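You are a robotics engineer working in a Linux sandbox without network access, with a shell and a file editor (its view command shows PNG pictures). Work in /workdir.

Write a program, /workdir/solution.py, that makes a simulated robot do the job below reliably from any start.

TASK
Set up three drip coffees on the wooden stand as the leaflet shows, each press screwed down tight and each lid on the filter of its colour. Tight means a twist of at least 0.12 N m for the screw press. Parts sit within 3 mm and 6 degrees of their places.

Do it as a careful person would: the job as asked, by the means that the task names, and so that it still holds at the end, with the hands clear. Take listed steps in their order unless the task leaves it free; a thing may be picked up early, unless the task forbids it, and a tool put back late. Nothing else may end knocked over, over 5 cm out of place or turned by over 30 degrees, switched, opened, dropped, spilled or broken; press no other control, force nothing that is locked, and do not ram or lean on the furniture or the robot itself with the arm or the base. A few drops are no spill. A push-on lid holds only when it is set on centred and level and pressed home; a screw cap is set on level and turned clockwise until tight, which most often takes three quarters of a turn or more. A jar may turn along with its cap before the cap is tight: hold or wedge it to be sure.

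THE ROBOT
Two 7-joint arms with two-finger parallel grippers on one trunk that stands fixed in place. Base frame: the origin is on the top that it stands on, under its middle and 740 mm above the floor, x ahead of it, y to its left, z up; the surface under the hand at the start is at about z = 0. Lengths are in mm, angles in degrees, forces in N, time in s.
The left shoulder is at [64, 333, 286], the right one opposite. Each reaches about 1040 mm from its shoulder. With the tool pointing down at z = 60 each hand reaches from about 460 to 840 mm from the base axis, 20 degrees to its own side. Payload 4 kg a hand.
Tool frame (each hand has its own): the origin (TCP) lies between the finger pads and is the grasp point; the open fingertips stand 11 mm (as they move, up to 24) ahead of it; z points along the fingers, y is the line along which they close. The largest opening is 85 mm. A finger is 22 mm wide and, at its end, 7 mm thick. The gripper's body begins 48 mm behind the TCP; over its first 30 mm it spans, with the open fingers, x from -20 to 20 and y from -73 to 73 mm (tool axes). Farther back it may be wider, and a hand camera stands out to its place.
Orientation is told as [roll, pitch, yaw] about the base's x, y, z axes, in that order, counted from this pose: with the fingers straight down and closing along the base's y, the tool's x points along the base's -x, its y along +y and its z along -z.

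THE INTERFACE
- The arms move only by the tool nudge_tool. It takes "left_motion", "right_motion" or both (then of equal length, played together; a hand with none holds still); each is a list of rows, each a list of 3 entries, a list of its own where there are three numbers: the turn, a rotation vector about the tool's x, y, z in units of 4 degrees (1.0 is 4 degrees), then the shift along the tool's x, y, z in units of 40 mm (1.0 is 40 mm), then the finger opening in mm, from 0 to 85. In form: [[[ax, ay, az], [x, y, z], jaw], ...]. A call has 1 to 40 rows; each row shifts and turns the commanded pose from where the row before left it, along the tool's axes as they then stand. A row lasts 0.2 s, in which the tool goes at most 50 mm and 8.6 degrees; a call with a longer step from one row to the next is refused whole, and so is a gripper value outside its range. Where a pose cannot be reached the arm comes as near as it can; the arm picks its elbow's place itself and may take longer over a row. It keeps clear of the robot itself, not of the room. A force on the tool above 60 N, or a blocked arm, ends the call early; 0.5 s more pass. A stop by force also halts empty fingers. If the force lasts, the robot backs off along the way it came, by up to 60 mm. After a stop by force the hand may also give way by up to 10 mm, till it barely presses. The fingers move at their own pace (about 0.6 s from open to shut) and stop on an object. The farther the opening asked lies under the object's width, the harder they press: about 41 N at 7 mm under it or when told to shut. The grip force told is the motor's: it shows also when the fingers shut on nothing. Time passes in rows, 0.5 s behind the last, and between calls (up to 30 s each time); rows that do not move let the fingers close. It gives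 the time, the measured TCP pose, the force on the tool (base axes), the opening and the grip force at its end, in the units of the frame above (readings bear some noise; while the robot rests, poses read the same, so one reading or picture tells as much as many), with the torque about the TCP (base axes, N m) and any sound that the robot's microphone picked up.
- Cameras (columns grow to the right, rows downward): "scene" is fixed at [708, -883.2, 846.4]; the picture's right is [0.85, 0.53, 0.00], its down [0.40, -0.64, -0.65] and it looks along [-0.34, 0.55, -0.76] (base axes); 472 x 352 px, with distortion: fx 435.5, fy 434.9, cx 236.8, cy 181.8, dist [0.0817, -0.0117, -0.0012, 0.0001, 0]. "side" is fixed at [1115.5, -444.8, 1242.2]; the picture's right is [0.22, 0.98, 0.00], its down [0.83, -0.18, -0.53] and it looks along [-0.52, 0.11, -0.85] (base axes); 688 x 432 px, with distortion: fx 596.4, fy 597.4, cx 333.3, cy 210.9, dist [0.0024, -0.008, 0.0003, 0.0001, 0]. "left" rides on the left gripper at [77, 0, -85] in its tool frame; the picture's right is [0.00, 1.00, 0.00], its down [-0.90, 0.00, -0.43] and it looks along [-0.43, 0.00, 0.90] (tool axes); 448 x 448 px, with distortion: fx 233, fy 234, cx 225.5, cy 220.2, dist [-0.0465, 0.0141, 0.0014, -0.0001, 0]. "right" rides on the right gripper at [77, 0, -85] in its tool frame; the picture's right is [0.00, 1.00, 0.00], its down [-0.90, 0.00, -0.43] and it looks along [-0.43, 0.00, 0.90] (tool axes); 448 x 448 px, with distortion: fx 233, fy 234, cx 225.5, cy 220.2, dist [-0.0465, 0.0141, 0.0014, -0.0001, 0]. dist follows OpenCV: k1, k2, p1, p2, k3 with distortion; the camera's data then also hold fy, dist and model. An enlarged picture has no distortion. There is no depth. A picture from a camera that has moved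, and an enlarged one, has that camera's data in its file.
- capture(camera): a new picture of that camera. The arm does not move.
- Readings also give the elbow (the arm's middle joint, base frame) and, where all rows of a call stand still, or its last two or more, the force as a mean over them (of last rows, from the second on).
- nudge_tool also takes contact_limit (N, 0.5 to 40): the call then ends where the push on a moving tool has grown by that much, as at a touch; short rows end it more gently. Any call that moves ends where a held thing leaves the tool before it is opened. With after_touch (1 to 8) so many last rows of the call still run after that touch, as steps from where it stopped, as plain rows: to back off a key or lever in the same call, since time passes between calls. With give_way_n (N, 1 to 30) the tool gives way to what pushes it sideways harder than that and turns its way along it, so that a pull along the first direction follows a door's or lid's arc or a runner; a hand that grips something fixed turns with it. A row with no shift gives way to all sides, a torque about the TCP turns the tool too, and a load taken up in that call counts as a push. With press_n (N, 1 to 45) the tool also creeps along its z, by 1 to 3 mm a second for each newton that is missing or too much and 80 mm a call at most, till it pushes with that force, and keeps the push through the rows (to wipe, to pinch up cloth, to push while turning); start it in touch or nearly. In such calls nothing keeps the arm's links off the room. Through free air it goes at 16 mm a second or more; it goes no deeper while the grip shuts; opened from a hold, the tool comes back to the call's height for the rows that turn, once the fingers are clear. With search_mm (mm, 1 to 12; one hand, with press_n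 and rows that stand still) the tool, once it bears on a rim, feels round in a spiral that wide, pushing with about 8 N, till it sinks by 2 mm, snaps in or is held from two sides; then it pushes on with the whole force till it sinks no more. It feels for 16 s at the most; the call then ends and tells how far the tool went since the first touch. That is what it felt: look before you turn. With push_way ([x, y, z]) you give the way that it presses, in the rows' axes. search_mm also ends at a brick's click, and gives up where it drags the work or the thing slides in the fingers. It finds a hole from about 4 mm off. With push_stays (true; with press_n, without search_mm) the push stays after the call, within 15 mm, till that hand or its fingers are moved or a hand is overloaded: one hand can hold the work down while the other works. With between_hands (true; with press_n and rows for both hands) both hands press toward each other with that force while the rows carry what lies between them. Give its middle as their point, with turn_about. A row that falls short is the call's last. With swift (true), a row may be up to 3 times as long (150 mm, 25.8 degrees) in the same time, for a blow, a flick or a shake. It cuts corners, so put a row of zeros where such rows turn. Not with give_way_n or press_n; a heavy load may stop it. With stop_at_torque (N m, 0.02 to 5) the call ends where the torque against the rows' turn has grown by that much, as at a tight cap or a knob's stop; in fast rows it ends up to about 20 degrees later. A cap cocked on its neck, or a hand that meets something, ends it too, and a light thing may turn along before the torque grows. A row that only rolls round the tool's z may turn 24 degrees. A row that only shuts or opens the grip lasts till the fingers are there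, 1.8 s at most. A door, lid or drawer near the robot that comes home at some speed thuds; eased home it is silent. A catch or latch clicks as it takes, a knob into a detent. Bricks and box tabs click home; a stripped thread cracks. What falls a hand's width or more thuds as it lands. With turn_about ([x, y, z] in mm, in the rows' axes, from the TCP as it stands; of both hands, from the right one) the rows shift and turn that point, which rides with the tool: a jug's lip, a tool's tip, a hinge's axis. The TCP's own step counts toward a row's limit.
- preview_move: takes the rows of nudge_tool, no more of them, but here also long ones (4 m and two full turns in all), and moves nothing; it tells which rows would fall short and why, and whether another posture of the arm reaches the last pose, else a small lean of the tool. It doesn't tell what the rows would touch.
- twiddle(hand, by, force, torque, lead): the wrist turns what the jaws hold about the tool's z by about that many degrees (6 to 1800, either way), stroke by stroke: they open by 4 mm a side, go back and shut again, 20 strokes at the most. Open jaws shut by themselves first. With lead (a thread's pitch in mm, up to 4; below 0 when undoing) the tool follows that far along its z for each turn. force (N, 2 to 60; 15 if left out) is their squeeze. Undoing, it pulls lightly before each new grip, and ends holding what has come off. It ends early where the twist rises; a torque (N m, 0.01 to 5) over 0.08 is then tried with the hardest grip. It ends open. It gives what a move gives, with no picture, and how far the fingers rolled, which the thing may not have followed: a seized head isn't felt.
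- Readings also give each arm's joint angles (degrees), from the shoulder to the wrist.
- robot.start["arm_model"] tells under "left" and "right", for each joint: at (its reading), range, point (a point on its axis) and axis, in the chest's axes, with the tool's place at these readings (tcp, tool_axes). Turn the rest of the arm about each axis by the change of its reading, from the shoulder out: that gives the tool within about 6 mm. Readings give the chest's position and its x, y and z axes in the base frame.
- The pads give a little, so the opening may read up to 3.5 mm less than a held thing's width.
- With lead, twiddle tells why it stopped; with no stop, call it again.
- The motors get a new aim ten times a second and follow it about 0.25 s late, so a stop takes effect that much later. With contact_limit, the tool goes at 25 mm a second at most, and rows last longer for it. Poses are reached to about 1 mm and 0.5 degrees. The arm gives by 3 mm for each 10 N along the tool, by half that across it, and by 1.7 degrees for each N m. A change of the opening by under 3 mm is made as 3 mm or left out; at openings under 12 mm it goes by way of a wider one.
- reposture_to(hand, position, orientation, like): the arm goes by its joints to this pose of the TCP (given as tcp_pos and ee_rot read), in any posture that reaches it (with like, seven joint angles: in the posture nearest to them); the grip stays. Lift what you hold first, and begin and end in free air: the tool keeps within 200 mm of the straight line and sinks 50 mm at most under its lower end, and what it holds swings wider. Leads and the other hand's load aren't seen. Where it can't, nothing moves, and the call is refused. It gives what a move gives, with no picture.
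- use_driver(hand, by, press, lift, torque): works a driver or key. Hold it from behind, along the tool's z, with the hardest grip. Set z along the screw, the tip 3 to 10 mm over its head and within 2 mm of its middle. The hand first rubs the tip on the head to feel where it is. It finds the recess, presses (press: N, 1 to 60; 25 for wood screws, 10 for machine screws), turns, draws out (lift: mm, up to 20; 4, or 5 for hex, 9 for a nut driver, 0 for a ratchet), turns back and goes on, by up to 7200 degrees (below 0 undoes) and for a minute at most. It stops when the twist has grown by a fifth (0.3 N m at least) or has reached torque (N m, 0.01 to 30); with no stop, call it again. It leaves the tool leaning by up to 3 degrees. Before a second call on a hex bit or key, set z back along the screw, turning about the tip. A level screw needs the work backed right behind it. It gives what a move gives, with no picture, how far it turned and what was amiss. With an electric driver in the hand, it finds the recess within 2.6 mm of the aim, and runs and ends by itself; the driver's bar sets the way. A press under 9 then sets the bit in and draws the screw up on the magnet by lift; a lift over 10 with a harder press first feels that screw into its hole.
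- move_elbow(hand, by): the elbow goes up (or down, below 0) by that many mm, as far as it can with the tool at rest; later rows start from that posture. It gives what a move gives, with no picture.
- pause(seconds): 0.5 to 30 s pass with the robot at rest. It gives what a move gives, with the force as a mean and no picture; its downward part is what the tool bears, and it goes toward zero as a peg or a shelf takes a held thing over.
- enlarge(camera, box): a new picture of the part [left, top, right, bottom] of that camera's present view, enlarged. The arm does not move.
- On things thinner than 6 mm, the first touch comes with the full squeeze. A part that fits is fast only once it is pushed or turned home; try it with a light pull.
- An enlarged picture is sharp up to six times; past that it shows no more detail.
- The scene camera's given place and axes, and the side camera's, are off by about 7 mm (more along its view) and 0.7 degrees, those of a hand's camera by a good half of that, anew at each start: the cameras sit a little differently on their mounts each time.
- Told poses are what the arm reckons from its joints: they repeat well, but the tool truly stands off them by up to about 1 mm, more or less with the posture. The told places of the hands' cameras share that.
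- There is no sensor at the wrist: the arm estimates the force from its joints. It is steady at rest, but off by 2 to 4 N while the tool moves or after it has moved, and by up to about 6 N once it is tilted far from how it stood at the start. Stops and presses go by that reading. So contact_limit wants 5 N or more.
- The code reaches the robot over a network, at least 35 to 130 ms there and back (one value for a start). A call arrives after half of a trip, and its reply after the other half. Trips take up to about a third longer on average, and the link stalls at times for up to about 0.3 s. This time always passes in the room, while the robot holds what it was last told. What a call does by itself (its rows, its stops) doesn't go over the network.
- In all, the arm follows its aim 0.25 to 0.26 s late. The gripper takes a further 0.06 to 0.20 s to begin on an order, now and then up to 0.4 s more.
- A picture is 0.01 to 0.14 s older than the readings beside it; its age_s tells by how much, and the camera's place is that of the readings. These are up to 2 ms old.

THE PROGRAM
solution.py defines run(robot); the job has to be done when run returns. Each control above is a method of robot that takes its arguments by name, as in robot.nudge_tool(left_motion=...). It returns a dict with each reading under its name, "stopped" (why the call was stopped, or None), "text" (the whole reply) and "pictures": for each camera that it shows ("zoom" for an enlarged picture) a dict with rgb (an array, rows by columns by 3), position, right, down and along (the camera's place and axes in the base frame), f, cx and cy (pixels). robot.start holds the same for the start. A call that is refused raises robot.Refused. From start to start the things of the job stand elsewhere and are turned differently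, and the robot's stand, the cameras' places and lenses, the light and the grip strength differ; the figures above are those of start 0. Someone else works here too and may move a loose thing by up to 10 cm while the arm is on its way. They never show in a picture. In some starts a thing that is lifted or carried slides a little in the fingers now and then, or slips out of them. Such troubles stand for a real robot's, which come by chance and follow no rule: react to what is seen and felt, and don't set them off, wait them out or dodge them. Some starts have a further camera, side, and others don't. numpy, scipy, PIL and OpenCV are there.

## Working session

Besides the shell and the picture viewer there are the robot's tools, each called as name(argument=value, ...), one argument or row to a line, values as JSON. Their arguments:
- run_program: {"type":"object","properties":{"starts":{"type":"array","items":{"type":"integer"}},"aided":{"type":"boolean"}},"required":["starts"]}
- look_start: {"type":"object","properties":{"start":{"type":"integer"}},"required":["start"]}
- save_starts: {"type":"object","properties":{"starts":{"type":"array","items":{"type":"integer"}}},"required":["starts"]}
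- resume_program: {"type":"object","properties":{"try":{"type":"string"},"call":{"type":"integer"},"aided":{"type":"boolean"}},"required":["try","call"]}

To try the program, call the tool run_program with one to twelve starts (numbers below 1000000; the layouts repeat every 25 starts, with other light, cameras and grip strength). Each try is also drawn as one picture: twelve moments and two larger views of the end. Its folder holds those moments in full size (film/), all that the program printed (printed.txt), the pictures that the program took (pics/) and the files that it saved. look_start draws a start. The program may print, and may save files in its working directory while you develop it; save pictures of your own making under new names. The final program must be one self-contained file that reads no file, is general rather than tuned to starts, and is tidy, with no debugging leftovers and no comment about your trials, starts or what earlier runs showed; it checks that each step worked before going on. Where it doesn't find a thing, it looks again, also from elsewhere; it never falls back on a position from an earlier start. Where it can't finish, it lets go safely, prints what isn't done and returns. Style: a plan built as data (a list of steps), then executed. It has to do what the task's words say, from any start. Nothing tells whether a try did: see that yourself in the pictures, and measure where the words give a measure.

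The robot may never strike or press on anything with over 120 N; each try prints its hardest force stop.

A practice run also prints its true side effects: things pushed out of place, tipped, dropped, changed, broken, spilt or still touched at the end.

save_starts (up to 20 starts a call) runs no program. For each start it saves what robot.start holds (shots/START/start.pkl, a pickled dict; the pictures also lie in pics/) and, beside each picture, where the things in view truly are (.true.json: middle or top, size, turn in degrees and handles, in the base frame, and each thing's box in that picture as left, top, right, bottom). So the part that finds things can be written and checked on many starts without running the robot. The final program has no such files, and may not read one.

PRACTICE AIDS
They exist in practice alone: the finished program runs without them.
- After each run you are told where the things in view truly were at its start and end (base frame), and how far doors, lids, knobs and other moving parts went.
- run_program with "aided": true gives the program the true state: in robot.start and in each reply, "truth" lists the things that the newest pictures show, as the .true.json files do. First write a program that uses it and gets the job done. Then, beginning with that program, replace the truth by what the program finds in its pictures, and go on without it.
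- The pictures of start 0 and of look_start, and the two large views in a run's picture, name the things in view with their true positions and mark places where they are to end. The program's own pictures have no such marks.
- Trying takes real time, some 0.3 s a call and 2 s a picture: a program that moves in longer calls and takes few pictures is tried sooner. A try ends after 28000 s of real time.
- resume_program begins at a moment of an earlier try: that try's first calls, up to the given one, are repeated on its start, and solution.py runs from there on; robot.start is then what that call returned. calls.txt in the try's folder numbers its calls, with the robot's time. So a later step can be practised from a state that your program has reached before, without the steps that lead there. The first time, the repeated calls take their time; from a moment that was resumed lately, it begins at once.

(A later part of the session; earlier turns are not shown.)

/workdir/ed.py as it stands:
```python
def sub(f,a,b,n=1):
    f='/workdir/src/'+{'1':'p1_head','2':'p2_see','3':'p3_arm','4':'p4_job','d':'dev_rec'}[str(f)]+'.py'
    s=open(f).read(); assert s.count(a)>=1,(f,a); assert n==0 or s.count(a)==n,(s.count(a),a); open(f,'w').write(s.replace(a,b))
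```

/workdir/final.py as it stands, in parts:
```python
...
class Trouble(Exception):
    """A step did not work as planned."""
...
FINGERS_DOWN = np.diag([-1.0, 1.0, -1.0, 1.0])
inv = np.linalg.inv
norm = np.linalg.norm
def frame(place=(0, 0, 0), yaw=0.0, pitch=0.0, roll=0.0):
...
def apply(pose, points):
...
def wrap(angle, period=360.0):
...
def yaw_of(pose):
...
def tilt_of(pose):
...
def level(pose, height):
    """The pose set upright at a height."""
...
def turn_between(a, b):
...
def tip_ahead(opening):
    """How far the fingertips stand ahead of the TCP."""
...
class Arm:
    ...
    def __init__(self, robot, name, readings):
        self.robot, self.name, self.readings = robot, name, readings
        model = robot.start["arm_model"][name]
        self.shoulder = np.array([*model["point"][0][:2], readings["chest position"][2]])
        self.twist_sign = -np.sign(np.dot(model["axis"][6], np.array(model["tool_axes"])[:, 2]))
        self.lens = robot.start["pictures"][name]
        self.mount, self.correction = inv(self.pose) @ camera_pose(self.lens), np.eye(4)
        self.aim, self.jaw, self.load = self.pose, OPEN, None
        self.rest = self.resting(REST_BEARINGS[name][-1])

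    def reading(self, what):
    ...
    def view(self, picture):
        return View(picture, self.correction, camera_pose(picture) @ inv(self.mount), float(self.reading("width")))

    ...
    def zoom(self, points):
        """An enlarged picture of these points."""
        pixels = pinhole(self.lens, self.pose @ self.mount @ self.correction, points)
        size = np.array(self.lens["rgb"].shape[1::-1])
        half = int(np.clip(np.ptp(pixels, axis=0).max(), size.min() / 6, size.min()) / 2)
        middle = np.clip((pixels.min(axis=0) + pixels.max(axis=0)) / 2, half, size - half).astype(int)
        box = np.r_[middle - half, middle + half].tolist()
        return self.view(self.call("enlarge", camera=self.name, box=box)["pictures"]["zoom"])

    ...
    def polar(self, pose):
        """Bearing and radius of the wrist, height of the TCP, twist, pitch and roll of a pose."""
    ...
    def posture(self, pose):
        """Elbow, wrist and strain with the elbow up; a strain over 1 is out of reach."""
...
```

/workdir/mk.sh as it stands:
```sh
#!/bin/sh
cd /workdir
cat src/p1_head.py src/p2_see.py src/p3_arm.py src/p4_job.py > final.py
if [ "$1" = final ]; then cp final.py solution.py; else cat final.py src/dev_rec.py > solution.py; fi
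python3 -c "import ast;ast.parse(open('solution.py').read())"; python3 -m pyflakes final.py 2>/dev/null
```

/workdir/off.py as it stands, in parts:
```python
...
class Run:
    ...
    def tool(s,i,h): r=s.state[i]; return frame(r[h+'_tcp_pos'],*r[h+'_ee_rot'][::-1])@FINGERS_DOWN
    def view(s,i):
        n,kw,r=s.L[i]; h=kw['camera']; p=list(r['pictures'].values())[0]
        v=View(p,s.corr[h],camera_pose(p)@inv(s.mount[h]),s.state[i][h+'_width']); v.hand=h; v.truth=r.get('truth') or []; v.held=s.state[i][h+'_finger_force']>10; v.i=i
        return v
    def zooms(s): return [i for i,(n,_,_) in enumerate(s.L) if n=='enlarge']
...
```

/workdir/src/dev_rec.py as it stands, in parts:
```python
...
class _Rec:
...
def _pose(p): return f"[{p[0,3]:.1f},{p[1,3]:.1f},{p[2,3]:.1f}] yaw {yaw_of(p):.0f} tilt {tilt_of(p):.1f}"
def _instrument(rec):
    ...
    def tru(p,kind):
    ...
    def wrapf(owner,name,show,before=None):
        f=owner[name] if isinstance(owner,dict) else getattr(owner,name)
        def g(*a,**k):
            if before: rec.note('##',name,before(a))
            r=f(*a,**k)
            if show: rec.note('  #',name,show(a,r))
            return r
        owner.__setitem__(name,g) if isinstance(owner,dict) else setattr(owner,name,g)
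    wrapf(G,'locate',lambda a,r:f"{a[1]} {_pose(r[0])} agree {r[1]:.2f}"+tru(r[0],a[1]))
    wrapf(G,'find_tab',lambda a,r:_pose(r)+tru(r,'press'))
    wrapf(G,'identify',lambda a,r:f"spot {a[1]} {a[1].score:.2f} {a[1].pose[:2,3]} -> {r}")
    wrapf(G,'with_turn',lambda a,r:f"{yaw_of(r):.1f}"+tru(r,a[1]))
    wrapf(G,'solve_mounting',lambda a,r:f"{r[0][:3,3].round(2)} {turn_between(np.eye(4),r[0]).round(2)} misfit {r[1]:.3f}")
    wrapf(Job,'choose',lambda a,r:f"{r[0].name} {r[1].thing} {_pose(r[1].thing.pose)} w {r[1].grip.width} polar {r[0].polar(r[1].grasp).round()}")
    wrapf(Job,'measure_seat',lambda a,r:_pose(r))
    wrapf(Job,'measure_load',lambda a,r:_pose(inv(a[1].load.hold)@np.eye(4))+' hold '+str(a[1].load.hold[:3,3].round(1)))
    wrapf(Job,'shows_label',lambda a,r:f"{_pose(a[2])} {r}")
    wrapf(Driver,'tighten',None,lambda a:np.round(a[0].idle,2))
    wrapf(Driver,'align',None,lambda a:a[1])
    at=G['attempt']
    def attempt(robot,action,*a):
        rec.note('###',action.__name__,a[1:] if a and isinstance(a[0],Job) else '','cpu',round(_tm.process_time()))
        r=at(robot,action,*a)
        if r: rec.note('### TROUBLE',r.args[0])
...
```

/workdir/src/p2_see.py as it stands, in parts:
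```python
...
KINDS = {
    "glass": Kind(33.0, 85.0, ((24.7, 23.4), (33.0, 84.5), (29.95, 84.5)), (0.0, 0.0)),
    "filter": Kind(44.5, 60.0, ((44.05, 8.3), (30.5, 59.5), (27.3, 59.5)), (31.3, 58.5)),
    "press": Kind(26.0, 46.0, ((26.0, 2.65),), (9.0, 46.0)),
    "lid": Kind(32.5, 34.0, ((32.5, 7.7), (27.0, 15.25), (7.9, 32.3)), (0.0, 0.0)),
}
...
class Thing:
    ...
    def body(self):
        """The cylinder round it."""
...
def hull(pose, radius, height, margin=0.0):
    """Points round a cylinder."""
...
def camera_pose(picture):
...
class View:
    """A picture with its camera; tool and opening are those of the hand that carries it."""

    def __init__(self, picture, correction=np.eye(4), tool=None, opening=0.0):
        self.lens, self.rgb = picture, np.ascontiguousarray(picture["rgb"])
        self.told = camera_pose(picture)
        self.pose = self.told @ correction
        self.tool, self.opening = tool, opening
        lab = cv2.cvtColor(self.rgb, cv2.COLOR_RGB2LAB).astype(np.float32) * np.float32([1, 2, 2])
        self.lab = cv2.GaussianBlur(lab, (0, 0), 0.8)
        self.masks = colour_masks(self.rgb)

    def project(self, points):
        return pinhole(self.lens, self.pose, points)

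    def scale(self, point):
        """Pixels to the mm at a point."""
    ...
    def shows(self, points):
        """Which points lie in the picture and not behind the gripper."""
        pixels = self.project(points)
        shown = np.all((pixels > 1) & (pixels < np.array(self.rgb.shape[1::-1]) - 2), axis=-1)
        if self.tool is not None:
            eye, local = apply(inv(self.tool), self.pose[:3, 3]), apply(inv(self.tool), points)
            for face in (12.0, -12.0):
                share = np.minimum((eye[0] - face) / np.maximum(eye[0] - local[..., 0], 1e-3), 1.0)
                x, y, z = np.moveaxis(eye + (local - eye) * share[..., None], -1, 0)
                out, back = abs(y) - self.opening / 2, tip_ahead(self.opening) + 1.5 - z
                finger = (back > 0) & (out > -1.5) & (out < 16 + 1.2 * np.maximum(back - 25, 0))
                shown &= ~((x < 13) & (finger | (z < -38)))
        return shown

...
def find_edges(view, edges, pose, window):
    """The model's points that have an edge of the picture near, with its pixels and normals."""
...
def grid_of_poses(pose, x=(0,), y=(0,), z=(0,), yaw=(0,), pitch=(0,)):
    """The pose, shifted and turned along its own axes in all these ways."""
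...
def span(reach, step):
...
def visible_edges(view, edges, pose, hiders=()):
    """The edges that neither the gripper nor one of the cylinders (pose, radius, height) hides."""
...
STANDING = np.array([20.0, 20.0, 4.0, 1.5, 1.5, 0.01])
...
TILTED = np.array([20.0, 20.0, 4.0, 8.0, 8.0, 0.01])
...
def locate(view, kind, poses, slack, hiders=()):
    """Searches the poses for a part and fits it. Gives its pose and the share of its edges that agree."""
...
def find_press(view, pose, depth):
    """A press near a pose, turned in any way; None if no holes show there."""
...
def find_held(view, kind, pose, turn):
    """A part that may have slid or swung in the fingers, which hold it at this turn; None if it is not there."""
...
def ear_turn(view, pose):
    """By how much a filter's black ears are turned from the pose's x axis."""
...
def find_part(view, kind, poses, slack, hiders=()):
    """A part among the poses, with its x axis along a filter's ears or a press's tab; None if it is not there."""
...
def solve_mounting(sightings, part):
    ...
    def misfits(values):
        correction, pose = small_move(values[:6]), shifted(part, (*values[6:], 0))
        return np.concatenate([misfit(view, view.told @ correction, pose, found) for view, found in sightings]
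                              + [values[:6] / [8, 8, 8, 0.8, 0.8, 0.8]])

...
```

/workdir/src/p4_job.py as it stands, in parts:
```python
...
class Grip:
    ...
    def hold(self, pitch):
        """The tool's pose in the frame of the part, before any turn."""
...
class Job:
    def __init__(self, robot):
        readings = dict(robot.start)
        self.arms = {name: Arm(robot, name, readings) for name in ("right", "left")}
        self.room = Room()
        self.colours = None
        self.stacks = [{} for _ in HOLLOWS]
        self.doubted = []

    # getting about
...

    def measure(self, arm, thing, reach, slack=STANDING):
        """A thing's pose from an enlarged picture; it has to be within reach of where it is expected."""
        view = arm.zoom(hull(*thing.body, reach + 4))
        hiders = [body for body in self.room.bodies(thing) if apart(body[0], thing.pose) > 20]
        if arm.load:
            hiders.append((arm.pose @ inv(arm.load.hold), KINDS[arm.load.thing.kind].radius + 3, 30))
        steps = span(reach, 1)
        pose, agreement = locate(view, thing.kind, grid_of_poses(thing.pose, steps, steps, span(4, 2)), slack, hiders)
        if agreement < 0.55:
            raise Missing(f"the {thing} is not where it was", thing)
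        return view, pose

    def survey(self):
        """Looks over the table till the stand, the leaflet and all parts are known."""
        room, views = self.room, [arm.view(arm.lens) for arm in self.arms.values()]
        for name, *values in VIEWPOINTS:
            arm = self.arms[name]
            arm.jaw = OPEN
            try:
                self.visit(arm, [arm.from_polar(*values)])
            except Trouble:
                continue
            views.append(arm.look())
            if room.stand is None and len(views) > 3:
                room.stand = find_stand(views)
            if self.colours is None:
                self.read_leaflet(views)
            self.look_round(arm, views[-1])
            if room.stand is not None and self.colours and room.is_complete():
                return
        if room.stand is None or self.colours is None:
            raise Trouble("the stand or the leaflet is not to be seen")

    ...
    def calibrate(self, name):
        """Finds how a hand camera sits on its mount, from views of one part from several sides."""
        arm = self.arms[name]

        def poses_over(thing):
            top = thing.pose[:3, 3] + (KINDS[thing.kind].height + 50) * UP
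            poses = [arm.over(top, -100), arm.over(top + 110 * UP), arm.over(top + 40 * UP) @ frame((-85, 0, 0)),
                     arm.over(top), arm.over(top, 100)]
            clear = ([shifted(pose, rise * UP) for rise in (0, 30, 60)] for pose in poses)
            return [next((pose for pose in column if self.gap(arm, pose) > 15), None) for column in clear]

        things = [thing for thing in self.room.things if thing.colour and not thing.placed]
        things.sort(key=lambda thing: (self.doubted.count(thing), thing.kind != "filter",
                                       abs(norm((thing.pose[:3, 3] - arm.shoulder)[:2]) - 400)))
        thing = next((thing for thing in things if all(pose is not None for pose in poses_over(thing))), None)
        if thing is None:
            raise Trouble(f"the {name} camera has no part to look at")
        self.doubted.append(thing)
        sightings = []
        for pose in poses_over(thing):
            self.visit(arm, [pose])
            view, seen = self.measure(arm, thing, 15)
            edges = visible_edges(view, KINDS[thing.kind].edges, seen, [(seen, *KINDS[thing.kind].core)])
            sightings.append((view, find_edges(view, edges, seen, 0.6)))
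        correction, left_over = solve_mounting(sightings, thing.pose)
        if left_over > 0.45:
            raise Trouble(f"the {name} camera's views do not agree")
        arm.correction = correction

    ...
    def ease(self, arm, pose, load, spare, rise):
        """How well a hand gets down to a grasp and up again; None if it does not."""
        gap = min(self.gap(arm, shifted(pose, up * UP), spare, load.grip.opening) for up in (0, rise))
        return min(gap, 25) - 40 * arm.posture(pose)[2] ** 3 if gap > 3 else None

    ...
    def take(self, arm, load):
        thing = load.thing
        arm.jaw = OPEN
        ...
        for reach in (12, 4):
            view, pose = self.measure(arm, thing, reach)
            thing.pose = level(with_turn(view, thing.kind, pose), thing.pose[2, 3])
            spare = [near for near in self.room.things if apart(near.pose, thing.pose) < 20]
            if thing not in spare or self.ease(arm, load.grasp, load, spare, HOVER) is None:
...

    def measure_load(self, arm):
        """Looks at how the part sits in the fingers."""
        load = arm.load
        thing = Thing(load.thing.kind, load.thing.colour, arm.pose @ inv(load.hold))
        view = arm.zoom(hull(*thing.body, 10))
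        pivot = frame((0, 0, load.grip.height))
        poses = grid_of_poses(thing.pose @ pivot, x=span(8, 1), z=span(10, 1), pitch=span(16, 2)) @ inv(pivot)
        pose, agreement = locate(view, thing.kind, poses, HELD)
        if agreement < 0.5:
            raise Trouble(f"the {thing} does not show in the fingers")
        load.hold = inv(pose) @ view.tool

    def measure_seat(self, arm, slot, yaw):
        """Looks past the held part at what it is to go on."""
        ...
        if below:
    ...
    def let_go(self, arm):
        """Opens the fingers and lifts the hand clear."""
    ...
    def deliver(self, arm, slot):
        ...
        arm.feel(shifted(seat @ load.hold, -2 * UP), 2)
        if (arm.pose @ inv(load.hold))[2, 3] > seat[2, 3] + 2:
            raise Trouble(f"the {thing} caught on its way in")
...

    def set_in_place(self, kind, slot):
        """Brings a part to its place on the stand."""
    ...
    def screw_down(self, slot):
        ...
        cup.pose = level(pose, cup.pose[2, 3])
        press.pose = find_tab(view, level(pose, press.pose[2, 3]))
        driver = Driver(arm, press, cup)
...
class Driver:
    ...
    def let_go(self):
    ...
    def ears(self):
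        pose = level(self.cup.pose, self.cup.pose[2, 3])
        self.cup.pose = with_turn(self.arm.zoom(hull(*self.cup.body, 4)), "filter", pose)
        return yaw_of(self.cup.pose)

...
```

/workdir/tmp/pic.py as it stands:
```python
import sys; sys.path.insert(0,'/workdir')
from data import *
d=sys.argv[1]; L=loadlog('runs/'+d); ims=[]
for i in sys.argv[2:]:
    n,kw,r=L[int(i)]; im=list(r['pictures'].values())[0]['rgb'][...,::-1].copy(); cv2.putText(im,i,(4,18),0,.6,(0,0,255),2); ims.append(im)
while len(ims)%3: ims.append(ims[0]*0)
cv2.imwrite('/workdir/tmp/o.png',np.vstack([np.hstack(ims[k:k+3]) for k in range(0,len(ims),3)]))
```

```bash
cd /workdir && cat > lg.sh <<'E'
#!/bin/sh
# lg.sh run from to [width]: log lines between call numbers
awk -v a=$2 -v b=$3 '$1+0>0{n=$1+0} n>=a && n<=b' runs/$1/lines.txt | grep -v "capture\|enlarge" | sed "s/{'stopped.*/STOP/; s/ q \[.*\]//; s/{'contact_limit': 7}/feel/; s/, /,/g" | cut -c1-${4:-140}
E
chmod +x lg.sh; ./lg.sh 022_start3 90 108; echo ...; ./lg.sh 022_start3 186 200; echo ...;  ./lg.sh 022_start3 403 445
```

```text
90 nudge l 2  t 162.0 [515.2,-13.1,116.8] [-0.2,-0.2,89.9] F [2.2,1.6,1.0] Tz 0.06 w 85.3 0.0 
91 nudge l 10 feel t 164.6 [515.6,-13.6,71.4] [-0.1,0.3,89.8] F [-0.5,0.7,0.1] Tz 0.09 w 85.3 0.0 
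92 nudge l 1  t 166.2 [515.7,-13.8,71.9] [-0.1,0.3,89.8] F [0.5,0.9,0.2] Tz 0.15 w 64.8 23.6 
93 nudge l 3  t 167.4 [514.7,-13.5,126.8] [-0.1,0.3,89.8] F [-0.4,0.9,-1.3] Tz 0.13 w 64.8 23.6 
95 nudge l 37  t 175.6 [121.6,-52.2,118.4] [-0.2,-0.1,179.8] F [0.0,0.8,-0.7] Tz 0.11 w 64.8 24.3 
  # measure_seat [208.6,-54.7,10.2] yaw -45 tilt 0.0
98 nudge l 4  t 177.2 [209.0,-54.6,118.1] [-0.2,-0.2,-179.7] F [2.1,1.4,-2.5] Tz 0.03 w 64.8 23.4 
  # locate glass [207.2,-55.3,47.5] yaw -180 tilt 0.8 agree 0.83 TRUE [207.0,-54.0] z46.0 yaw 149.0 tilt 1
  # measure_load [-1.4,-1.5,70.6] yaw -180 tilt 179.4 hold [-0.7  1.6 70.6]
100 nudge l 2  t 178.4 [209.2,-55.3,98.5] [0.1,0.7,-179.7] F [1.6,1.4,-2.1] Tz 0.21 w 64.8 23.7 
101 nudge l 2  t 179.3 [209.4,-56.2,98.1] [0.1,0.7,-179.7] F [1.2,1.2,-2.2] Tz 0.13 w 64.8 23.4 
102 nudge l 10 feel t 182.1 [209.4,-56.5,82.0] [0.1,0.7,-179.7] F [-1.1,1.1,-2.8] Tz 0.17 w 64.8 23.8 STOP
103 nudge l 1  t 183.1 [209.5,-56.6,82.1] [0.1,0.7,-179.7] F [-1.2,1.1,-1.3] Tz 0.19 w 84.8 0.1 
104 nudge l 3  t 184.3 [209.4,-56.4,127.0] [0.0,0.7,179.8] F [0.5,2.0,0.4] Tz 0.05 w 84.8 0.1 
105 nudge l 1  t 185.0 [209.5,-56.4,127.0] [0.0,0.7,179.8] F [0.5,1.9,0.5] Tz 0.04 w 84.8 0.1 
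  # locate glass [208.1,-57.6,11.5] yaw 180 tilt 0.3 agree 0.90 TRUE [208.0,-56.0] z10.0 yaw 149.0 tilt 0
### TROUBLE the glass does not sit right
### recover  cpu 17
### set_in_place ('glass',0) cpu 17
  # choose left glass [208.1,-57.6,10.2] yaw 180 tilt 0.0 w 65.3 polar [-69. 415.  82. -51.   0.   0.]
108 nudge l 22  t 190.8 [208.1,-57.7,202.0] [0.1,0.1,60.1] F [1.1,-0.4,1.0] Tz 0.22 w 84.8 0.0 
...
186 nudge l 18  t 280.9 [202.6,-133.2,193.2] [-0.1,0.0,-179.9] F [1.9,1.4,-0.3] Tz 0.13 w 64.0 22.3 
  # measure_seat [289.2,-138.9,10.2] yaw -45 tilt 0.0
189 nudge l 18  t 285.2 [289.0,-139.1,118.5] [-0.1,0.0,-179.9] F [1.2,1.2,-0.4] Tz 0.15 w 64.0 22.6 
  # locate glass [288.8,-140.1,48.5] yaw -180 tilt 1.6 agree 0.51 TRUE [287.0,-139.0] z46.0 yaw 131.0 tilt 0
  # measure_load [0.2,-1.3,70.0] yaw -180 tilt 178.3 hold [-1.4  2.6 70. ]
191 nudge l 2  t 286.4 [290.4,-141.9,98.0] [-1.0,-1.2,-179.9] F [-0.3,1.1,-2.1] Tz 0.05 w 64.0 22.2 
192 nudge l 10 feel t 289.0 [291.0,-141.0,82.9] [-1.1,-1.3,-179.9] F [-1.1,0.9,0.5] Tz 0.17 w 64.0 22.1 STOP
### TROUBLE the glass caught on its way in
### recover  cpu 25
193 nudge l 3  t 290.2 [290.9,-141.0,143.0] [-1.0,-1.2,-179.9] F [-0.9,1.6,0.8] Tz 0.03 w 64.0 23.0 
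### set_in_place ('glass',1) cpu 25
195 nudge l 17  t 294.3 [203.2,-133.9,191.7] [0.1,0.0,179.8] F [1.5,0.1,-1.9] Tz 0.04 w 63.7 22.3 
  # measure_seat [288.6,-140.0,10.2] yaw -45 tilt 0.0
198 nudge l 18  t 298.6 [289.3,-142.1,116.4] [-1.1,-1.3,-179.8] F [0.2,1.2,-0.9] Tz 0.03 w 63.7 22.6 
  # locate glass [287.5,-138.9,44.3] yaw -180 tilt 2.0 agree 0.42 TRUE [288.0,-139.0] z38.0 yaw 129.0 tilt 4
### TROUBLE the glass does not show in the fingers
### recover  cpu 26
### set_in_place ('glass',1) cpu 26
...
404 nudge r 2  t 596.7 [453.2,-465.9,101.0] [0.1,-0.2,81.9] F [-3.1,-0.1,0.5] Tz -0.05 w 20.0 0.1 
405 nudge r 9 feel t 599.1 [453.6,-466.0,56.8] [0.0,-0.2,81.9] F [-0.6,-0.3,-0.8] Tz 0.2 w 20.0 0.1 
406 nudge r 1  t 600.0 [453.4,-465.8,56.3] [0.0,0.1,81.9] F [-1.4,-0.3,-0.5] Tz 0.16 w 6.8 23.4 
407 nudge r 3  t 601.2 [453.1,-465.8,111.9] [0.0,0.1,81.9] F [-1.5,-0.1,-0.8] Tz -0.03 w 6.8 23.7 
409 nudge r 37  t 609.3 [371.0,-306.0,229.9] [0.0,-0.1,-90.0] F [-2.8,-0.2,0.8] Tz 0.03 w 6.8 24.1 
  # locate filter [370.8,-217.4,88.7] yaw -90 tilt 0.0 agree 0.91 TRUE [371.0,-218.0] z89.0 yaw -60.0 tilt 0
  # measure_seat [370.8,-217.4,116.0] yaw -90 tilt 0.0
412 nudge r 4  t 610.9 [371.0,-217.1,229.9] [-0.1,0.1,-90.0] F [-1.8,-0.7,-2.2] Tz -0.03 w 6.8 23.9 
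  # locate press [371.0,-216.4,168.4] yaw -90 tilt 5.0 agree 1.00 TRUE [371.0,-217.0] z167.0 yaw -90.0 tilt 0
  # measure_load [-0.4,0.1,61.6] yaw 180 tilt 174.8 hold [ 5.2 -0.1 61.4]
414 nudge r 2  t 612.0 [370.6,-222.9,216.4] [0.0,4.9,-90.0] F [-1.9,-2.0,-0.3] Tz 0.09 w 6.8 24.0 
415 nudge r 21 feel t 617.0 [370.5,-222.8,180.1] [-0.1,4.9,-90.0] F [-2.1,-1.3,2.0] Tz -0.11 w 6.8 23.9 STOP
### TROUBLE the press caught on its way in
### recover  cpu 44
416 nudge r 3  t 618.2 [369.9,-222.8,240.2] [0.0,4.9,-90.0] F [-0.7,-1.2,0.6] Tz 0.07 w 6.8 24.0 
### set_in_place ('press',2) cpu 44
418 nudge r 33  t 625.5 [308.5,-155.5,235.7] [-0.2,0.0,135.4] F [-1.2,-0.8,0.2] Tz 0.07 w 6.8 24.1 
  # locate filter [370.4,-218.5,88.7] yaw -90 tilt 0.2 agree 0.84 TRUE [370.0,-218.0] z89.0 yaw -60.0 tilt 0
  # measure_seat [370.4,-218.5,116.0] yaw -90 tilt 0.0
421 nudge r 4  t 627.1 [367.1,-215.1,235.4] [-0.1,5.1,135.0] F [-2.0,-1.2,-1.4] Tz 0.24 w 6.8 23.9 
  # locate press [371.1,-218.6,174.2] yaw 135 tilt 3.2 agree 0.97 TRUE [369.0,-217.0] z171.0 yaw 135.0 tilt 5
  # measure_load [-0.8,-0.1,61.4] yaw -180 tilt 171.7 hold [ 8.   0.1 60.9]
423 nudge r 2  t 628.2 [364.5,-213.2,216.3] [-0.4,8.4,134.8] F [-1.4,-0.7,-1.5] Tz 0.29 w 6.8 24.0 
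424 nudge r 21 feel t 632.5 [364.7,-212.5,185.0] [-0.4,8.3,134.8] F [-1.3,-1.1,0.7] Tz 0.03 w 6.8 24.5 STOP
### TROUBLE the press caught on its way in
### recover  cpu 45
425 nudge r 3  t 633.7 [364.6,-212.9,245.0] [0.0,8.5,134.9] F [-2.2,-0.7,-0.6] Tz 0.19 w 6.8 23.8 
### set_in_place ('press',2) cpu 45
427 nudge r 4  t 635.2 [307.8,-156.4,234.2] [0.4,-0.2,134.9] F [-1.8,0.8,-0.3] Tz 0.04 w 6.8 23.9 
  # locate filter [371.0,-218.5,88.6] yaw -90 tilt 0.2 agree 0.85 TRUE [370.0,-218.0] z89.0 yaw -60.0 tilt 0
  # measure_seat [371.0,-218.5,116.0] yaw -90 tilt 0.0
430 nudge r 4  t 636.8 [365.1,-212.8,235.2] [0.3,8.2,134.9] F [-1.7,0.2,-1.0] Tz -0.14 w 6.8 24.1 
  # locate press [370.3,-218.5,169.5] yaw 135 tilt 0.7 agree 0.94 TRUE [368.0,-216.0] z166.0 yaw 135.0 tilt 6
  # measure_load [-2.6,0.5,66.0] yaw -180 tilt 171.9 hold [ 6.7 -0.  65.7]
432 nudge r 2  t 637.9 [366.1,-214.1,220.8] [-0.5,8.1,135.3] F [-1.8,-1.0,-0.7] Tz 0.05 w 6.8 24.3 
433 nudge r 21 feel t 642.7 [366.7,-213.0,184.8] [-0.4,8.1,135.3] F [-2.4,-1.0,0.7] Tz 0.23 w 6.8 23.5 STOP
### TROUBLE the press caught on its way in
### recover  cpu 45
434 nudge r 3  t 643.9 [366.0,-213.3,244.7] [-0.4,8.1,135.3] F [-2.3,-1.0,-0.2] Tz 0.01 w 6.8 24.0 
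### set_in_place ('press',2) cpu 45
436 nudge r 4  t 645.4 [308.0,-156.5,240.0] [0.3,0.1,134.8] F [-2.4,-1.0,0.6] Tz -0.02 w 0.0 18.7 STOP
### TROUBLE the right arm was stopped: stopped in row 4 (right hand): the held thing left the tool; the commanded pose is now the measured o
### recover  cpu 45
437 nudge r 1  t 646.7 [307.7,-156.2,239.9] [0.3,0.1,134.8] F [-2.4,-0.9,0.4] Tz -0.01 w 20.0 0.1 
438 nudge r 3  t 647.8 [307.6,-156.5,299.9] [0.3,0.1,134.8] F [-1.4,-1.7,-1.9] Tz -0.04 w 20.0 0.1 
439 nudge r 1  t 649.2 [307.6,-156.5,299.8] [0.3,0.1,134.8] F [-1.3,-1.7,-1.9] Tz -0.05 w 85.3 0.0 
  # locate glass [-44.7,57.3,-2.8] yaw 0 tilt 1.7 agree 0.35
  # identify spot glass 0.33 [-38.  54.] -> None
  # locate lid [118.9,46.8,2.0] yaw 0 tilt 1.3 agree 0.24
  # identify spot red lid 0.28 [108.  50.] -> None
  # locate lid [183.1,-2.7,3.9] yaw 0 tilt 2.1 agree 0.19
  # identify spot red lid 0.18 [180.   4.] -> None
### set_in_place ('press',2) cpu 47
  # choose right press [451.1,-321.7,-0.0] yaw -40 tilt 0.0 w 6.8 polar [  1. 391.  56. -41.   0.   0.]
445 nudge r 18  t 655.4 [451.6,-322.5,176.2] [0.2,0.0,140.2] F [-1.1,-0.3,-0.9] Tz 0.0 w 85.3 0.0 
```

```bash
cd /workdir && cat > tmp/a.py <<'E'
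import sys,time; sys.path.insert(0,'/workdir')
from off import *
np.set_printoptions(suppress=True,linewidth=200)
for d in('022_start6','022_start3'):
  R=Run(d)
  for h in R.mount:
    print(d,h,'mount',R.mount[h][:3,3].round(2))
    D=[]
    for i in R.zooms():
        n,kw,r=R.L[i]
        if kw['camera']!=h: continue
        t=camera_pose(r['pictures']['zoom'])@inv(R.mount[h]); m=inv(R.tool(i,h))@t; D.append(np.r_[m[:3,3],turn_between(np.eye(4),m)])
    D=np.array(D); print(D.mean(0).round(2),D.std(0).round(2),abs(D).max(0).round(2))
R=Run('022_start3'); v=R.view(99); print(v.tool.round(3),R.tool(99,'left').round(3))
E
python3 tmp/a.py; grep -n "^9[89] \|^100 " -A2 runs/022_start3/lines.txt | cut -c1-200
```

```text
022_start6 left mount [ 76.5    0.63 -83.8 ]
[ 0.14 -1.08 -0.26 -0.08  0.01  0.05] [0.53 0.33 0.17 0.04 0.07 0.05] [1.57 1.5  0.69 0.12 0.11 0.14]
022_start6 right mount [ 77.15   0.06 -84.24]
[-0.47 -0.    0.   -0.07 -0.    0.01] [0.22 0.23 0.17 0.05 0.03 0.03] [0.95 0.53 0.47 0.17 0.09 0.06]
022_start3 left mount [ 76.95  -1.3  -83.63]
[ 0.13  2.2  -0.13  0.01 -0.05 -0.03] [0.56 0.49 0.19 0.03 0.05 0.05] [1.22 2.85 0.5  0.08 0.12 0.12]
022_start3 right mount [ 76.2   0.2 -83.9]
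[ 0.77 -0.15 -0.02 -0.02  0.05 -0.02] [0.21 0.25 0.21 0.03 0.03 0.03] [1.08 0.79 0.65 0.09 0.11 0.09]
[[  1.      0.007  -0.004 208.923]
 [  0.007  -1.      0.004 -57.009]
 [ -0.004  -0.004  -1.    118.067]
 [  0.      0.      0.      1.   ]] [[  1.      0.005  -0.004 209.   ]
 [  0.005  -1.      0.003 -54.6  ]
 [ -0.003  -0.003  -1.    118.1  ]
 [  0.      0.      0.      1.   ]]
141:98 nudge l 4  t 177.2 [209.0, -54.6, 118.1] [-0.2, -0.2, -179.7] F [2.1, 1.4, -2.5] Tz 0.03 w 64.8 23.4 q [19, -13, -56] 
142:99 enlarge {'camera': 'left', 'box': [121, 166, 327, 372]} 
143-  # locate glass [207.2,-55.3,47.5] yaw -180 tilt 0.8 agree 0.83 TRUE [207.0, -54.0] z46.0 yaw 149.0 tilt 1
144-  # measure_load [-1.4,-1.5,70.6] yaw -180 tilt 179.4 hold [-0.7  1.6 70.6]
145:100 nudge l 2  t 178.4 [209.2, -55.3, 98.5] [0.1, 0.7, -179.7] F [1.6, 1.4, -2.1] Tz 0.21 w 64.8 23.7 q [18, -13, -56] 
146-101 nudge l 2  t 179.3 [209.4, -56.2, 98.1] [0.1, 0.7, -179.7] F [1.2, 1.2, -2.2] Tz 0.13 w 64.8 23.4 q [18, -13, -56] 
147-102 nudge l 10 {'contact_limit': 7} t 182.1 [209.4, -56.5, 82.0] [0.1, 0.7, -179.7] F [-1.1, 1.1, -2.8] Tz 0.17 w 64.8 23.8 q [17, -14, -56] {'stopped': "stopped in row 10 (left hand): the force o
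```

```bash
cd /workdir && cat > tmp/a.py <<'E'
import sys,time; sys.path.insert(0,'/workdir')
from off import *
np.set_printoptions(suppress=True,linewidth=200)
for d in('022_start6','022_start3','022_start1'):
  R=Run(d)
  for h in R.mount:
    A=[];b=[];TT=[]
    for i in [0]+R.zooms():
        n,kw,r=R.L[i]
        if i and kw['camera']!=h: continue
        c=camera_pose(r['pictures']['zoom' if i else h]); t=R.tool(i,h)
        A.append(np.c_[t[:3,:3],np.eye(3)]); b.append(c[:3,3]-t[:3,3]); TT.append((i,t))
    A=np.vstack(A+[np.eye(6)[3:]*.1]); b=np.concatenate(b+[np.zeros(3)]); x=np.linalg.lstsq(A,b,rcond=None)[0]; res=(b-A@x)[:-3].reshape(-1,3)
    print(d,h,x.round(2),'res',res.std(0).round(2),abs(res).max(0).round(2))
    if d[-1]=='3' and h=='left':
        last=None
        for (i,t),bb in zip(TT,b[:-3].reshape(-1,3)):
            if last is not None and norm(t-last)<20: continue
            last=t; print('   ',i,t[:3,3].round(),round(yaw_of(t@FINGERS_DOWN)),(bb-t[:3,:3]@[77,0,-84]).round(1))
E
python3 tmp/a.py
```

```text
022_start6 left [ 76.74   0.05 -84.16   0.45   0.65  -0.11] res [0.18 0.32 0.2 ] [0.76 0.67 0.58]
022_start6 right [ 76.78  -0.   -84.71  -0.15  -0.01  -0.49] res [0.2  0.2  0.17] [0.45 0.54 0.39]
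022_start3 left [ 76.87  -0.02 -84.02  -0.18  -1.18  -0.28] res [0.15 0.11 0.18] [0.47 0.32 0.35]
    0 [541.  49. 323.] 0 [ 0.  -1.3 -0.4]
    8 [329.  61. 359.] 135 [-0.3 -1.  -0.1]
    23 [ 305. -132.  340.] 118 [-0.1 -1.1 -0.6]
    38 [361. -24. 111.] 30 [-0.1 -0.9 -0.1]
    41 [362. -24. 220.] 130 [-0.1 -0.9 -0.2]
    44 [306.  40. 150.] 130 [-0.1 -1.  -0.4]
    47 [362. -24. 110.] 131 [-0.5 -1.  -0.4]
    85 [514. -12. 190.] 90 [ 0.2 -1.2 -0.1]
    88 [515. -13. 116.] 90 [-0.3 -1.  -0.2]
    96 [122. -52. 118.] 180 [-0.3 -1.1 -0.2]
    99 [209. -55. 118.] -180 [-0.1 -1.  -0.4]
    110 [208. -58. 202.] 60 [-0.  -1.3 -0. ]
    113 [207. -58. 126.] 60 [-0. -1.  0.]
    121 [122. -52. 118.] 180 [-0.3 -1.1 -0.2]
    124 [208. -58. 118.] 180 [-0.3 -1.  -0.3]
    127 [121. -51. 119.] 180 [-0.3 -1.3 -0.1]
    130 [209. -57. 118.] -180 [-0.7 -1.2 -0.1]
    133 [121. -52. 119.] 180 [-0.3 -1.  -0.6]
    136 [208. -57. 119.] -180 [-0.5 -1.1 -0.3]
    139 [121. -52. 119.] -180 [-0.1 -1.2 -0.5]
    142 [209. -57. 118.] 180 [-0.5 -1.3 -0.4]
    145 [122. -52. 119.] -180 [-0.2 -1.2 -0.2]
    148 [209. -57. 118.] 180 [-0.3 -1.1 -0.3]
    158 [428.  85. 191.] 90 [-0.2 -1.1  0. ]
    161 [424.  82. 116.] 90 [-0.6 -1.1 -0. ]
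    169 [ 203. -133.  193.] 180 [-0.3 -1.2 -0.2]
    172 [ 289. -138.  118.] -180 [-0.1 -1.3  0. ]
    175 [ 203. -133.  193.] -180 [-0.5 -1.5 -0.1]
    178 [ 290. -139.  118.] -180 [-0.2 -1.2 -0.6]
    181 [ 203. -134.  194.] -180 [-0.4 -1.  -0.4]
    184 [ 289. -139.  118.] -180 [-0.  -1.1 -0.3]
    187 [ 203. -133.  193.] -180 [-0.2 -1.3 -0.2]
    190 [ 289. -139.  118.] -180 [-0.3 -1.1 -0.4]
    196 [ 203. -134.  192.] 180 [-0.5 -1.   0. ]
    199 [ 289. -142.  116.] -180 [-0.3 -1.1 -0.1]
    202 [ 202. -133.  192.] 180 [-0.  -1.3 -0.5]
    205 [ 290. -143.  117.] 180 [-0.3 -1.3 -0.5]
022_start3 right [ 76.81   0.01 -84.96   0.24   0.08  -0.97] res [0.16 0.17 0.22] [0.45 0.47 0.69]
022_start1 left [ 76.76   0.13 -84.14   1.07  -0.04  -0.16] res [0.18 0.23 0.19] [0.32 0.47 0.38]
022_start1 right [ 76.98   0.08 -85.61  -0.17   0.26  -1.69] res [0.13 0.15 0.37] [0.3  0.41 0.58]
```

```bash
cd /workdir && python3 - <<'E'
from ed import sub
sub(2,'''    """A picture with its camera; tool and opening are those of the hand that carries it."""

    def __init__(self, picture, correction=np.eye(4), tool=None, opening=0.0):
        self.lens, self.rgb = picture, np.ascontiguousarray(picture["rgb"])
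        self.told = camera_pose(picture)
        self.pose = self.told @ correction
        self.tool, self.opening = tool, opening
''','''    """A picture of a hand's camera, with the tool's pose, the camera's place on it and the fingers' opening."""

    def __init__(self, picture, tool, mount, opening):
        self.lens, self.rgb = picture, np.ascontiguousarray(picture["rgb"])
        self.tool, self.pose, self.opening = tool, tool @ mount, opening
''')
sub(2,'''        if self.tool is not None:
            eye, local = apply(inv(self.tool), self.pose[:3, 3]), apply(inv(self.tool), points)
            for face in (12.0, -12.0):
                share = np.minimum((eye[0] - face) / np.maximum(eye[0] - local[..., 0], 1e-3), 1.0)
                x, y, z = np.moveaxis(eye + (local - eye) * share[..., None], -1, 0)
                out, back = abs(y) - self.opening / 2, tip_ahead(self.opening) + 1.5 - z
                finger = (back > 0) & (out > -1.5) & (out < 16 + 1.2 * np.maximum(back - 25, 0))
                shown &= ~((x < 13) & (finger | (z < -38)))
''','''        eye, local = apply(inv(self.tool), self.pose[:3, 3]), apply(inv(self.tool), points)
        for face in (12.0, -12.0):
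            share = np.minimum((eye[0] - face) / np.maximum(eye[0] - local[..., 0], 1e-3), 1.0)
            x, y, z = np.moveaxis(eye + (local - eye) * share[..., None], -1, 0)
            out, back = abs(y) - self.opening / 2, tip_ahead(self.opening) + 1.5 - z
            finger = (back > 0) & (out > -1.5) & (out < 16 + 1.2 * np.maximum(back - 25, 0))
            shown &= ~((x < 13) & (finger | (z < -38)))
''')
sub(2,'view.told @ correction','view.pose @ correction')
sub(3,'''        self.mount, self.correction = inv(self.pose) @ camera_pose(self.lens), np.eye(4)
''','''        self.mount = inv(self.pose) @ camera_pose(self.lens)
''')
sub(3,'View(picture, self.correction, camera_pose(picture) @ inv(self.mount), float(self.reading("width")))','View(picture, self.pose, self.mount, float(self.reading("width")))')
sub(3,'self.pose @ self.mount @ self.correction','self.pose @ self.mount')
sub(4,'''        self.doubted = []
''','''        self.first_views = [arm.view(arm.lens) for arm in self.arms.values()]
        self.doubted = []
''')
sub(4,'self.room, [arm.view(arm.lens) for arm in self.arms.values()]','self.room, list(self.first_views)')
sub(4,'arm.correction = correction','arm.mount = arm.mount @ correction')
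sub(4,'''    def measure(self, arm, thing, reach, slack=STANDING):''','''    def measure(self, arm, thing, reach, slack=STANDING, depth=4):''')
sub(4,'''        pose, agreement = locate(view, thing.kind, grid_of_poses(thing.pose, steps, steps, span(4, 2)), slack, hiders)
        if agreement < 0.55:''','''        pose = find_part(view, thing.kind, grid_of_poses(thing.pose, steps, steps, span(depth, 2)), slack, hiders)
        if pose is None:''')
sub(4,'self.measure(arm, thing, 15)','self.measure(arm, thing, 15, np.array([20, 20, 10, 1.5, 1.5, 0.01]), 12)')
sub(4,'''            sightings.append((view, find_edges(view, edges, seen, 0.6)))
''','''            sightings.append((view, find_edges(view, edges, seen, 0.6)))
''')
sub(4,'''            edges = visible_edges(view, KINDS[thing.kind].edges, seen, [(seen, *KINDS[thing.kind].core)])
''','''            seen = seen @ frame(yaw=yaw_of(thing.pose) - yaw_of(seen))
            edges = visible_edges(view, KINDS[thing.kind].edges, seen, [(seen, *KINDS[thing.kind].core)])
''')
sub(4,'''        return min(gap, 25) - 40 * arm.posture(pose)[2] ** 3 if gap > 3 else None''','''        return min(gap, 25) - 40 * arm.posture(pose)[2] ** 3 - abs(arm.polar(pose)[3]) / 20 if gap > 3 else None''')
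sub(4,'''            view, pose = self.measure(arm, thing, reach)
            thing.pose = level(with_turn(view, thing.kind, pose), thing.pose[2, 3])
''','''            pose = level(self.measure(arm, thing, reach)[1], thing.pose[2, 3])
            thing.pose = pose @ frame(yaw=180 * round(wrap(yaw_of(thing.pose) - yaw_of(pose)) / 180))
''')
s=open('src/p4_job.py').read()
a=s.index('    def measure_load('); b=s.index('    def measure_seat(')
s=s[:a]+'''    def measure_load(self, arm):
        """Looks at how the part sits in the fingers; gives its pose."""
        load, kind = arm.load, arm.load.thing.kind
        pose = arm.pose @ inv(load.hold)
        pose = find_held(arm.zoom(hull(pose, *load.thing.body[1:], 10)), kind, pose, load.turn)
        if pose is None:
            raise Trouble(f"the {load.thing} does not show in the fingers")
        load.hold = inv(pose) @ arm.pose
        return pose

'''+s[b:]
a=s.index('        if (arm.pose @ inv(load.hold))[2, 3] > seat[2, 3] + 2:'); b=s.index('    def set_in_place(')
s=s[:a]+'''        lowest = seat[2, 3] + 1.8
        if (arm.pose @ inv(load.hold))[2, 3] > lowest and self.measure_load(arm)[2, 3] > lowest:
            raise Trouble(f"the {thing} caught on its way in")
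        self.let_go(arm)
        thing.pose = level(thing.pose, seat[2, 3])
        self.check_seated(arm, thing, seat)
        thing.placed = True
        self.stacks[slot][thing.kind] = thing

    def check_seated(self, arm, thing, seat):
        if thing.kind == "press":
            pose = self.measure_press(arm.zoom(hull(*thing.body, 6)), thing.pose)
        else:
            pose = self.measure(arm, thing, 6, TILTED)[1]
        thing.pose = level(pose, seat[2, 3])
        if abs(pose[2, 3] - seat[2, 3]) > 2.0 or tilt_of(pose) > 3.5:
            raise Trouble(f"the {thing} does not sit right")

    def measure_press(self, view, pose):
        pose = find_press(view, pose, 8)
        if pose is None:
            raise Trouble("the press does not show in its filter")
        return pose

'''+s[b:]
open('src/p4_job.py','w').write(s)
sub(4,'press.pose = find_tab(view, level(pose, press.pose[2, 3]))','press.pose = self.measure_press(view, level(pose, press.pose[2, 3]))')
sub(4,'''        pose = level(self.cup.pose, self.cup.pose[2, 3])
        self.cup.pose = with_turn(self.arm.zoom(hull(*self.cup.body, 4)), "filter", pose)
''','''        self.cup.pose = self.cup.pose @ frame(yaw=ear_turn(self.arm.zoom(hull(*self.cup.body, 4)), self.cup.pose))
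''')
sub('d','''    wrapf(G,'locate',lambda a,r:f"{a[1]} {_pose(r[0])} agree {r[1]:.2f}"+tru(r[0],a[1]))
    wrapf(G,'find_tab',lambda a,r:_pose(r)+tru(r,'press'))
''','''    wrapf(G,'locate',lambda a,r:f"{a[1]} {_pose(r[0])} agree {r[1]:.2f}"+tru(r[0],a[1]))
    wrapf(G,'locate_holes',lambda a,r:_pose(r[0])+f" n {r[1]}"+tru(r[0],'press'))
''')
sub('d','''    wrapf(G,'with_turn',lambda a,r:f"{yaw_of(r):.1f}"+tru(r,a[1]))
''','''    wrapf(G,'ear_turn',lambda a,r:f"{wrap(yaw_of(a[1])+r,180):.1f}"+tru(a[1],'filter'))
''')
sub('d','''lambda a,r:_pose(inv(a[1].load.hold)@np.eye(4))+' hold '+str(a[1].load.hold[:3,3].round(1)))''','''lambda a,r:'hold '+str(a[1].load.hold[:3,3].round(1)))''')
s=open('off.py').read()
s=s.replace("View(p,s.corr[h],camera_pose(p)@inv(s.mount[h]),s.state[i][h+'_width'])","View(p,s.tool(i,h),s.mount[h]@s.corr[h],s.state[i][h+'_width'])")
open('off.py','w').write(s)
E
./mk.sh
```

```text
(no output)
```

run_program(
  starts=[6,3,1],
  aided=true,
)

```text
start 6: the program ran to its end; ended at 1254 s after 786 calls; force stops 0; side effects: none; picture: runs/023_start6/film.png
truly, at the start (base frame, mm): coffee stand middle [372.0, -203.0, 11.0], turned -47.0 degrees; milk glass middle [210.0, -217.0, 43.0], turned -174.0 degrees; red drip filter middle [130.0, -82.0, 30.0], turned 126.0 degrees; red filter lid middle [582.0, -217.0, 17.0], turned 43.0 degrees; milk glass middle [735.0, -299.0, 43.0], turned -95.0 degrees; gold drip filter middle [226.0, 105.0, 30.0], turned 23.0 degrees; gold filter lid middle [507.0, -464.0, 17.0], turned -163.0 degrees; milk glass middle [493.0, -14.0, 43.0], turned 45.0 degrees; teal drip filter middle [302.0, -308.0, 30.0], turned 49.0 degrees; teal filter lid middle [642.0, -519.0,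 17.0], turned -98.0 degrees; screw press middle [379.0, -420.0, 23.0], turned 63.0 degrees; screw press middle [572.0, -376.0, 23.0], turned 137.0 degrees; screw press middle [431.0, -91.0, 23.0], turned -156.0 degrees; leaflet middle [631.0, 71.0, 133.0], turned -46.0 degrees
truly, at the end (base frame, mm): coffee stand middle [372.0, -203.0, 11.0], turned -47.0 degrees; milk glass middle [372.0, -203.0, 53.0], turned 177.0 degrees; red drip filter middle [295.0, -119.0, 119.0], turned 132.0 degrees; red filter lid middle [295.0, -120.0, 160.0], turned 73.0 degrees; milk glass middle [449.0, -287.0, 53.0], turned -111.0 degrees; gold drip filter middle [371.0, -202.0, 119.0], turned -46.0 degrees; gold filter lid middle [372.0, -201.0, 160.0], turned -132.0 degrees; milk glass middle [295.0, -119.0, 53.0], turned 12.0 degrees; teal drip filter middle [449.0, -287.0, 119.0], turned 135.0 degrees; teal filter lid middle [449.0, -287.0, 160.0], turned -83.0 degrees; screw press middle [449.0, -287.0, 133.0], turned -75.0 degrees; screw press middle [295.0, -119.0, 133.0], turned -154.0 degrees; screw press middle [371.0, -202.0, 133.0], turned -166.0 degrees
All three coffees are set up.

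start 3: the program ran to its end; ended at 1254 s after 782 calls; force stops 0; side effects: none; picture: runs/023_start3/film.png
truly, at the start (base frame, mm): coffee stand middle [289.0, -135.0, 11.0], turned -45.0 degrees; milk glass middle [424.0, 83.0, 43.0], turned 44.0 degrees; red drip filter middle [113.0, 47.0, 30.0], turned -34.0 degrees; red filter lid middle [640.0, -192.0, 17.0], turned -139.0 degrees; milk glass middle [330.0, 149.0, 43.0], turned -146.0 degrees; gold drip filter middle [200.0, 239.0, 30.0], turned -64.0 degrees; gold filter lid middle [438.0, -104.0, 17.0], turned -40.0 degrees; milk glass middle [515.0, -12.0, 43.0], turned 59.0 degrees; teal drip filter middle [359.0, -26.0, 30.0], turned -138.0 degrees; teal filter lid middle [220.0, -274.0, 17.0], turned -124.0 degrees; screw press middle [453.0, -466.0, 23.0], turned 81.0 degrees; screw press middle [449.0, -323.0, 23.0], turned 75.0 degrees; screw press middle [558.0, -87.0, 23.0], turned -41.0 degrees; leaflet middle [555.0, 172.0, 133.0], turned -46.0 degrees
truly, at the end (base frame, mm): coffee stand middle [290.0, -134.0, 11.0], turned -45.0 degrees; milk glass middle [290.0, -135.0, 53.0], turned -5.0 degrees; red drip filter middle [209.0, -54.0, 119.0], turned -39.0 degrees; red filter lid middle [209.0, -54.0, 160.0], turned -93.0 degrees; milk glass middle [371.0, -215.0, 53.0], turned 156.0 degrees; gold drip filter middle [290.0, -135.0, 119.0], turned -42.0 degrees; gold filter lid middle [291.0, -135.0, 160.0], turned -26.0 degrees; milk glass middle [209.0, -54.0, 53.0], turned -20.0 degrees; teal drip filter middle [370.0, -216.0, 119.0], turned -42.0 degrees; teal filter lid middle [370.0, -216.0, 160.0], turned -109.0 degrees; screw press middle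 [290.0, -135.0, 133.0], turned -27.0 degrees; screw press middle [370.0, -216.0, 133.0], turned 136.0 degrees; screw press middle [209.0, -54.0, 133.0], turned -10.0 degrees
All three coffees are set up.

start 1: the program ran to its end; ended at 964 s after 607 calls; force stops 0; side effects: none; picture: runs/023_start1/film.png
truly, at the start (base frame, mm): coffee stand middle [339.0, -184.0, 11.0], turned -46.0 degrees; milk glass middle [346.0, -4.0, 43.0], turned 64.0 degrees; red drip filter middle [200.0, 47.0, 30.0], turned 115.0 degrees; red filter lid middle [737.0, -272.0, 17.0], turned 58.0 degrees; milk glass middle [430.0, -109.0, 43.0], turned -96.0 degrees; gold drip filter middle [173.0, 199.0, 30.0], turned -45.0 degrees; gold filter lid middle [704.0, -452.0, 17.0], turned 154.0 degrees; milk glass middle [413.0, 73.0, 43.0], turned 139.0 degrees; teal drip filter middle [130.0, -178.0, 30.0], turned -118.0 degrees; teal filter lid middle [469.0, -472.0, 17.0], turned -106.0 degrees; screw press middle [527.0, -187.0, 23.0], turned -49.0 degrees; screw press middle [393.0, -381.0, 23.0], turned 142.0 degrees; screw press middle [541.0, -77.0, 23.0], turned 62.0 degrees; leaflet middle [589.0, 130.0, 133.0], turned -47.0 degrees
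truly, at the end (base frame, mm): coffee stand middle [339.0, -184.0, 11.0], turned -47.0 degrees; milk glass middle [417.0, -268.0, 53.0], turned 11.0 degrees; red drip filter middle [260.0, -101.0, 119.0], turned 137.0 degrees; red filter lid middle [260.0, -100.0, 160.0], turned 103.0 degrees; milk glass middle [260.0, -101.0, 53.0], turned -132.0 degrees; gold drip filter middle [173.0, 200.0, 30.0], turned -45.0 degrees; gold filter lid middle [704.0, -452.0, 17.0], turned 154.0 degrees; milk glass middle [340.0, -184.0, 53.0], turned 109.0 degrees; teal drip filter middle [417.0, -268.0, 119.0], turned -46.0 degrees; teal filter lid middle [417.0, -267.0, 160.0], turned -77.0 degrees; screw press middle [417.0, -268.0, 133.0], turned 0.0 degrees; screw press middle [393.0, -381.0, 23.0], turned 142.0 degrees; screw press middle [260.0, -101.0, 133.0], turned 151.0 degrees
set glass 1 in place: the glass is not where it was
set filter 2 in place: the right arm finds no clear way
set filter 2 in place: the right arm finds no clear way
set filter 2 in place: the right arm finds no clear way
set filter 2 in place: the right arm finds no clear way
set filter 2 in place: the right arm finds no clear way
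set filter 2 in place: the right arm finds no clear way
set lid 1 in place: the red lid is not where it was
Not done: set filter 2 in place; set press 2 in place; screw press 2 tight; set lid 2 in place
```

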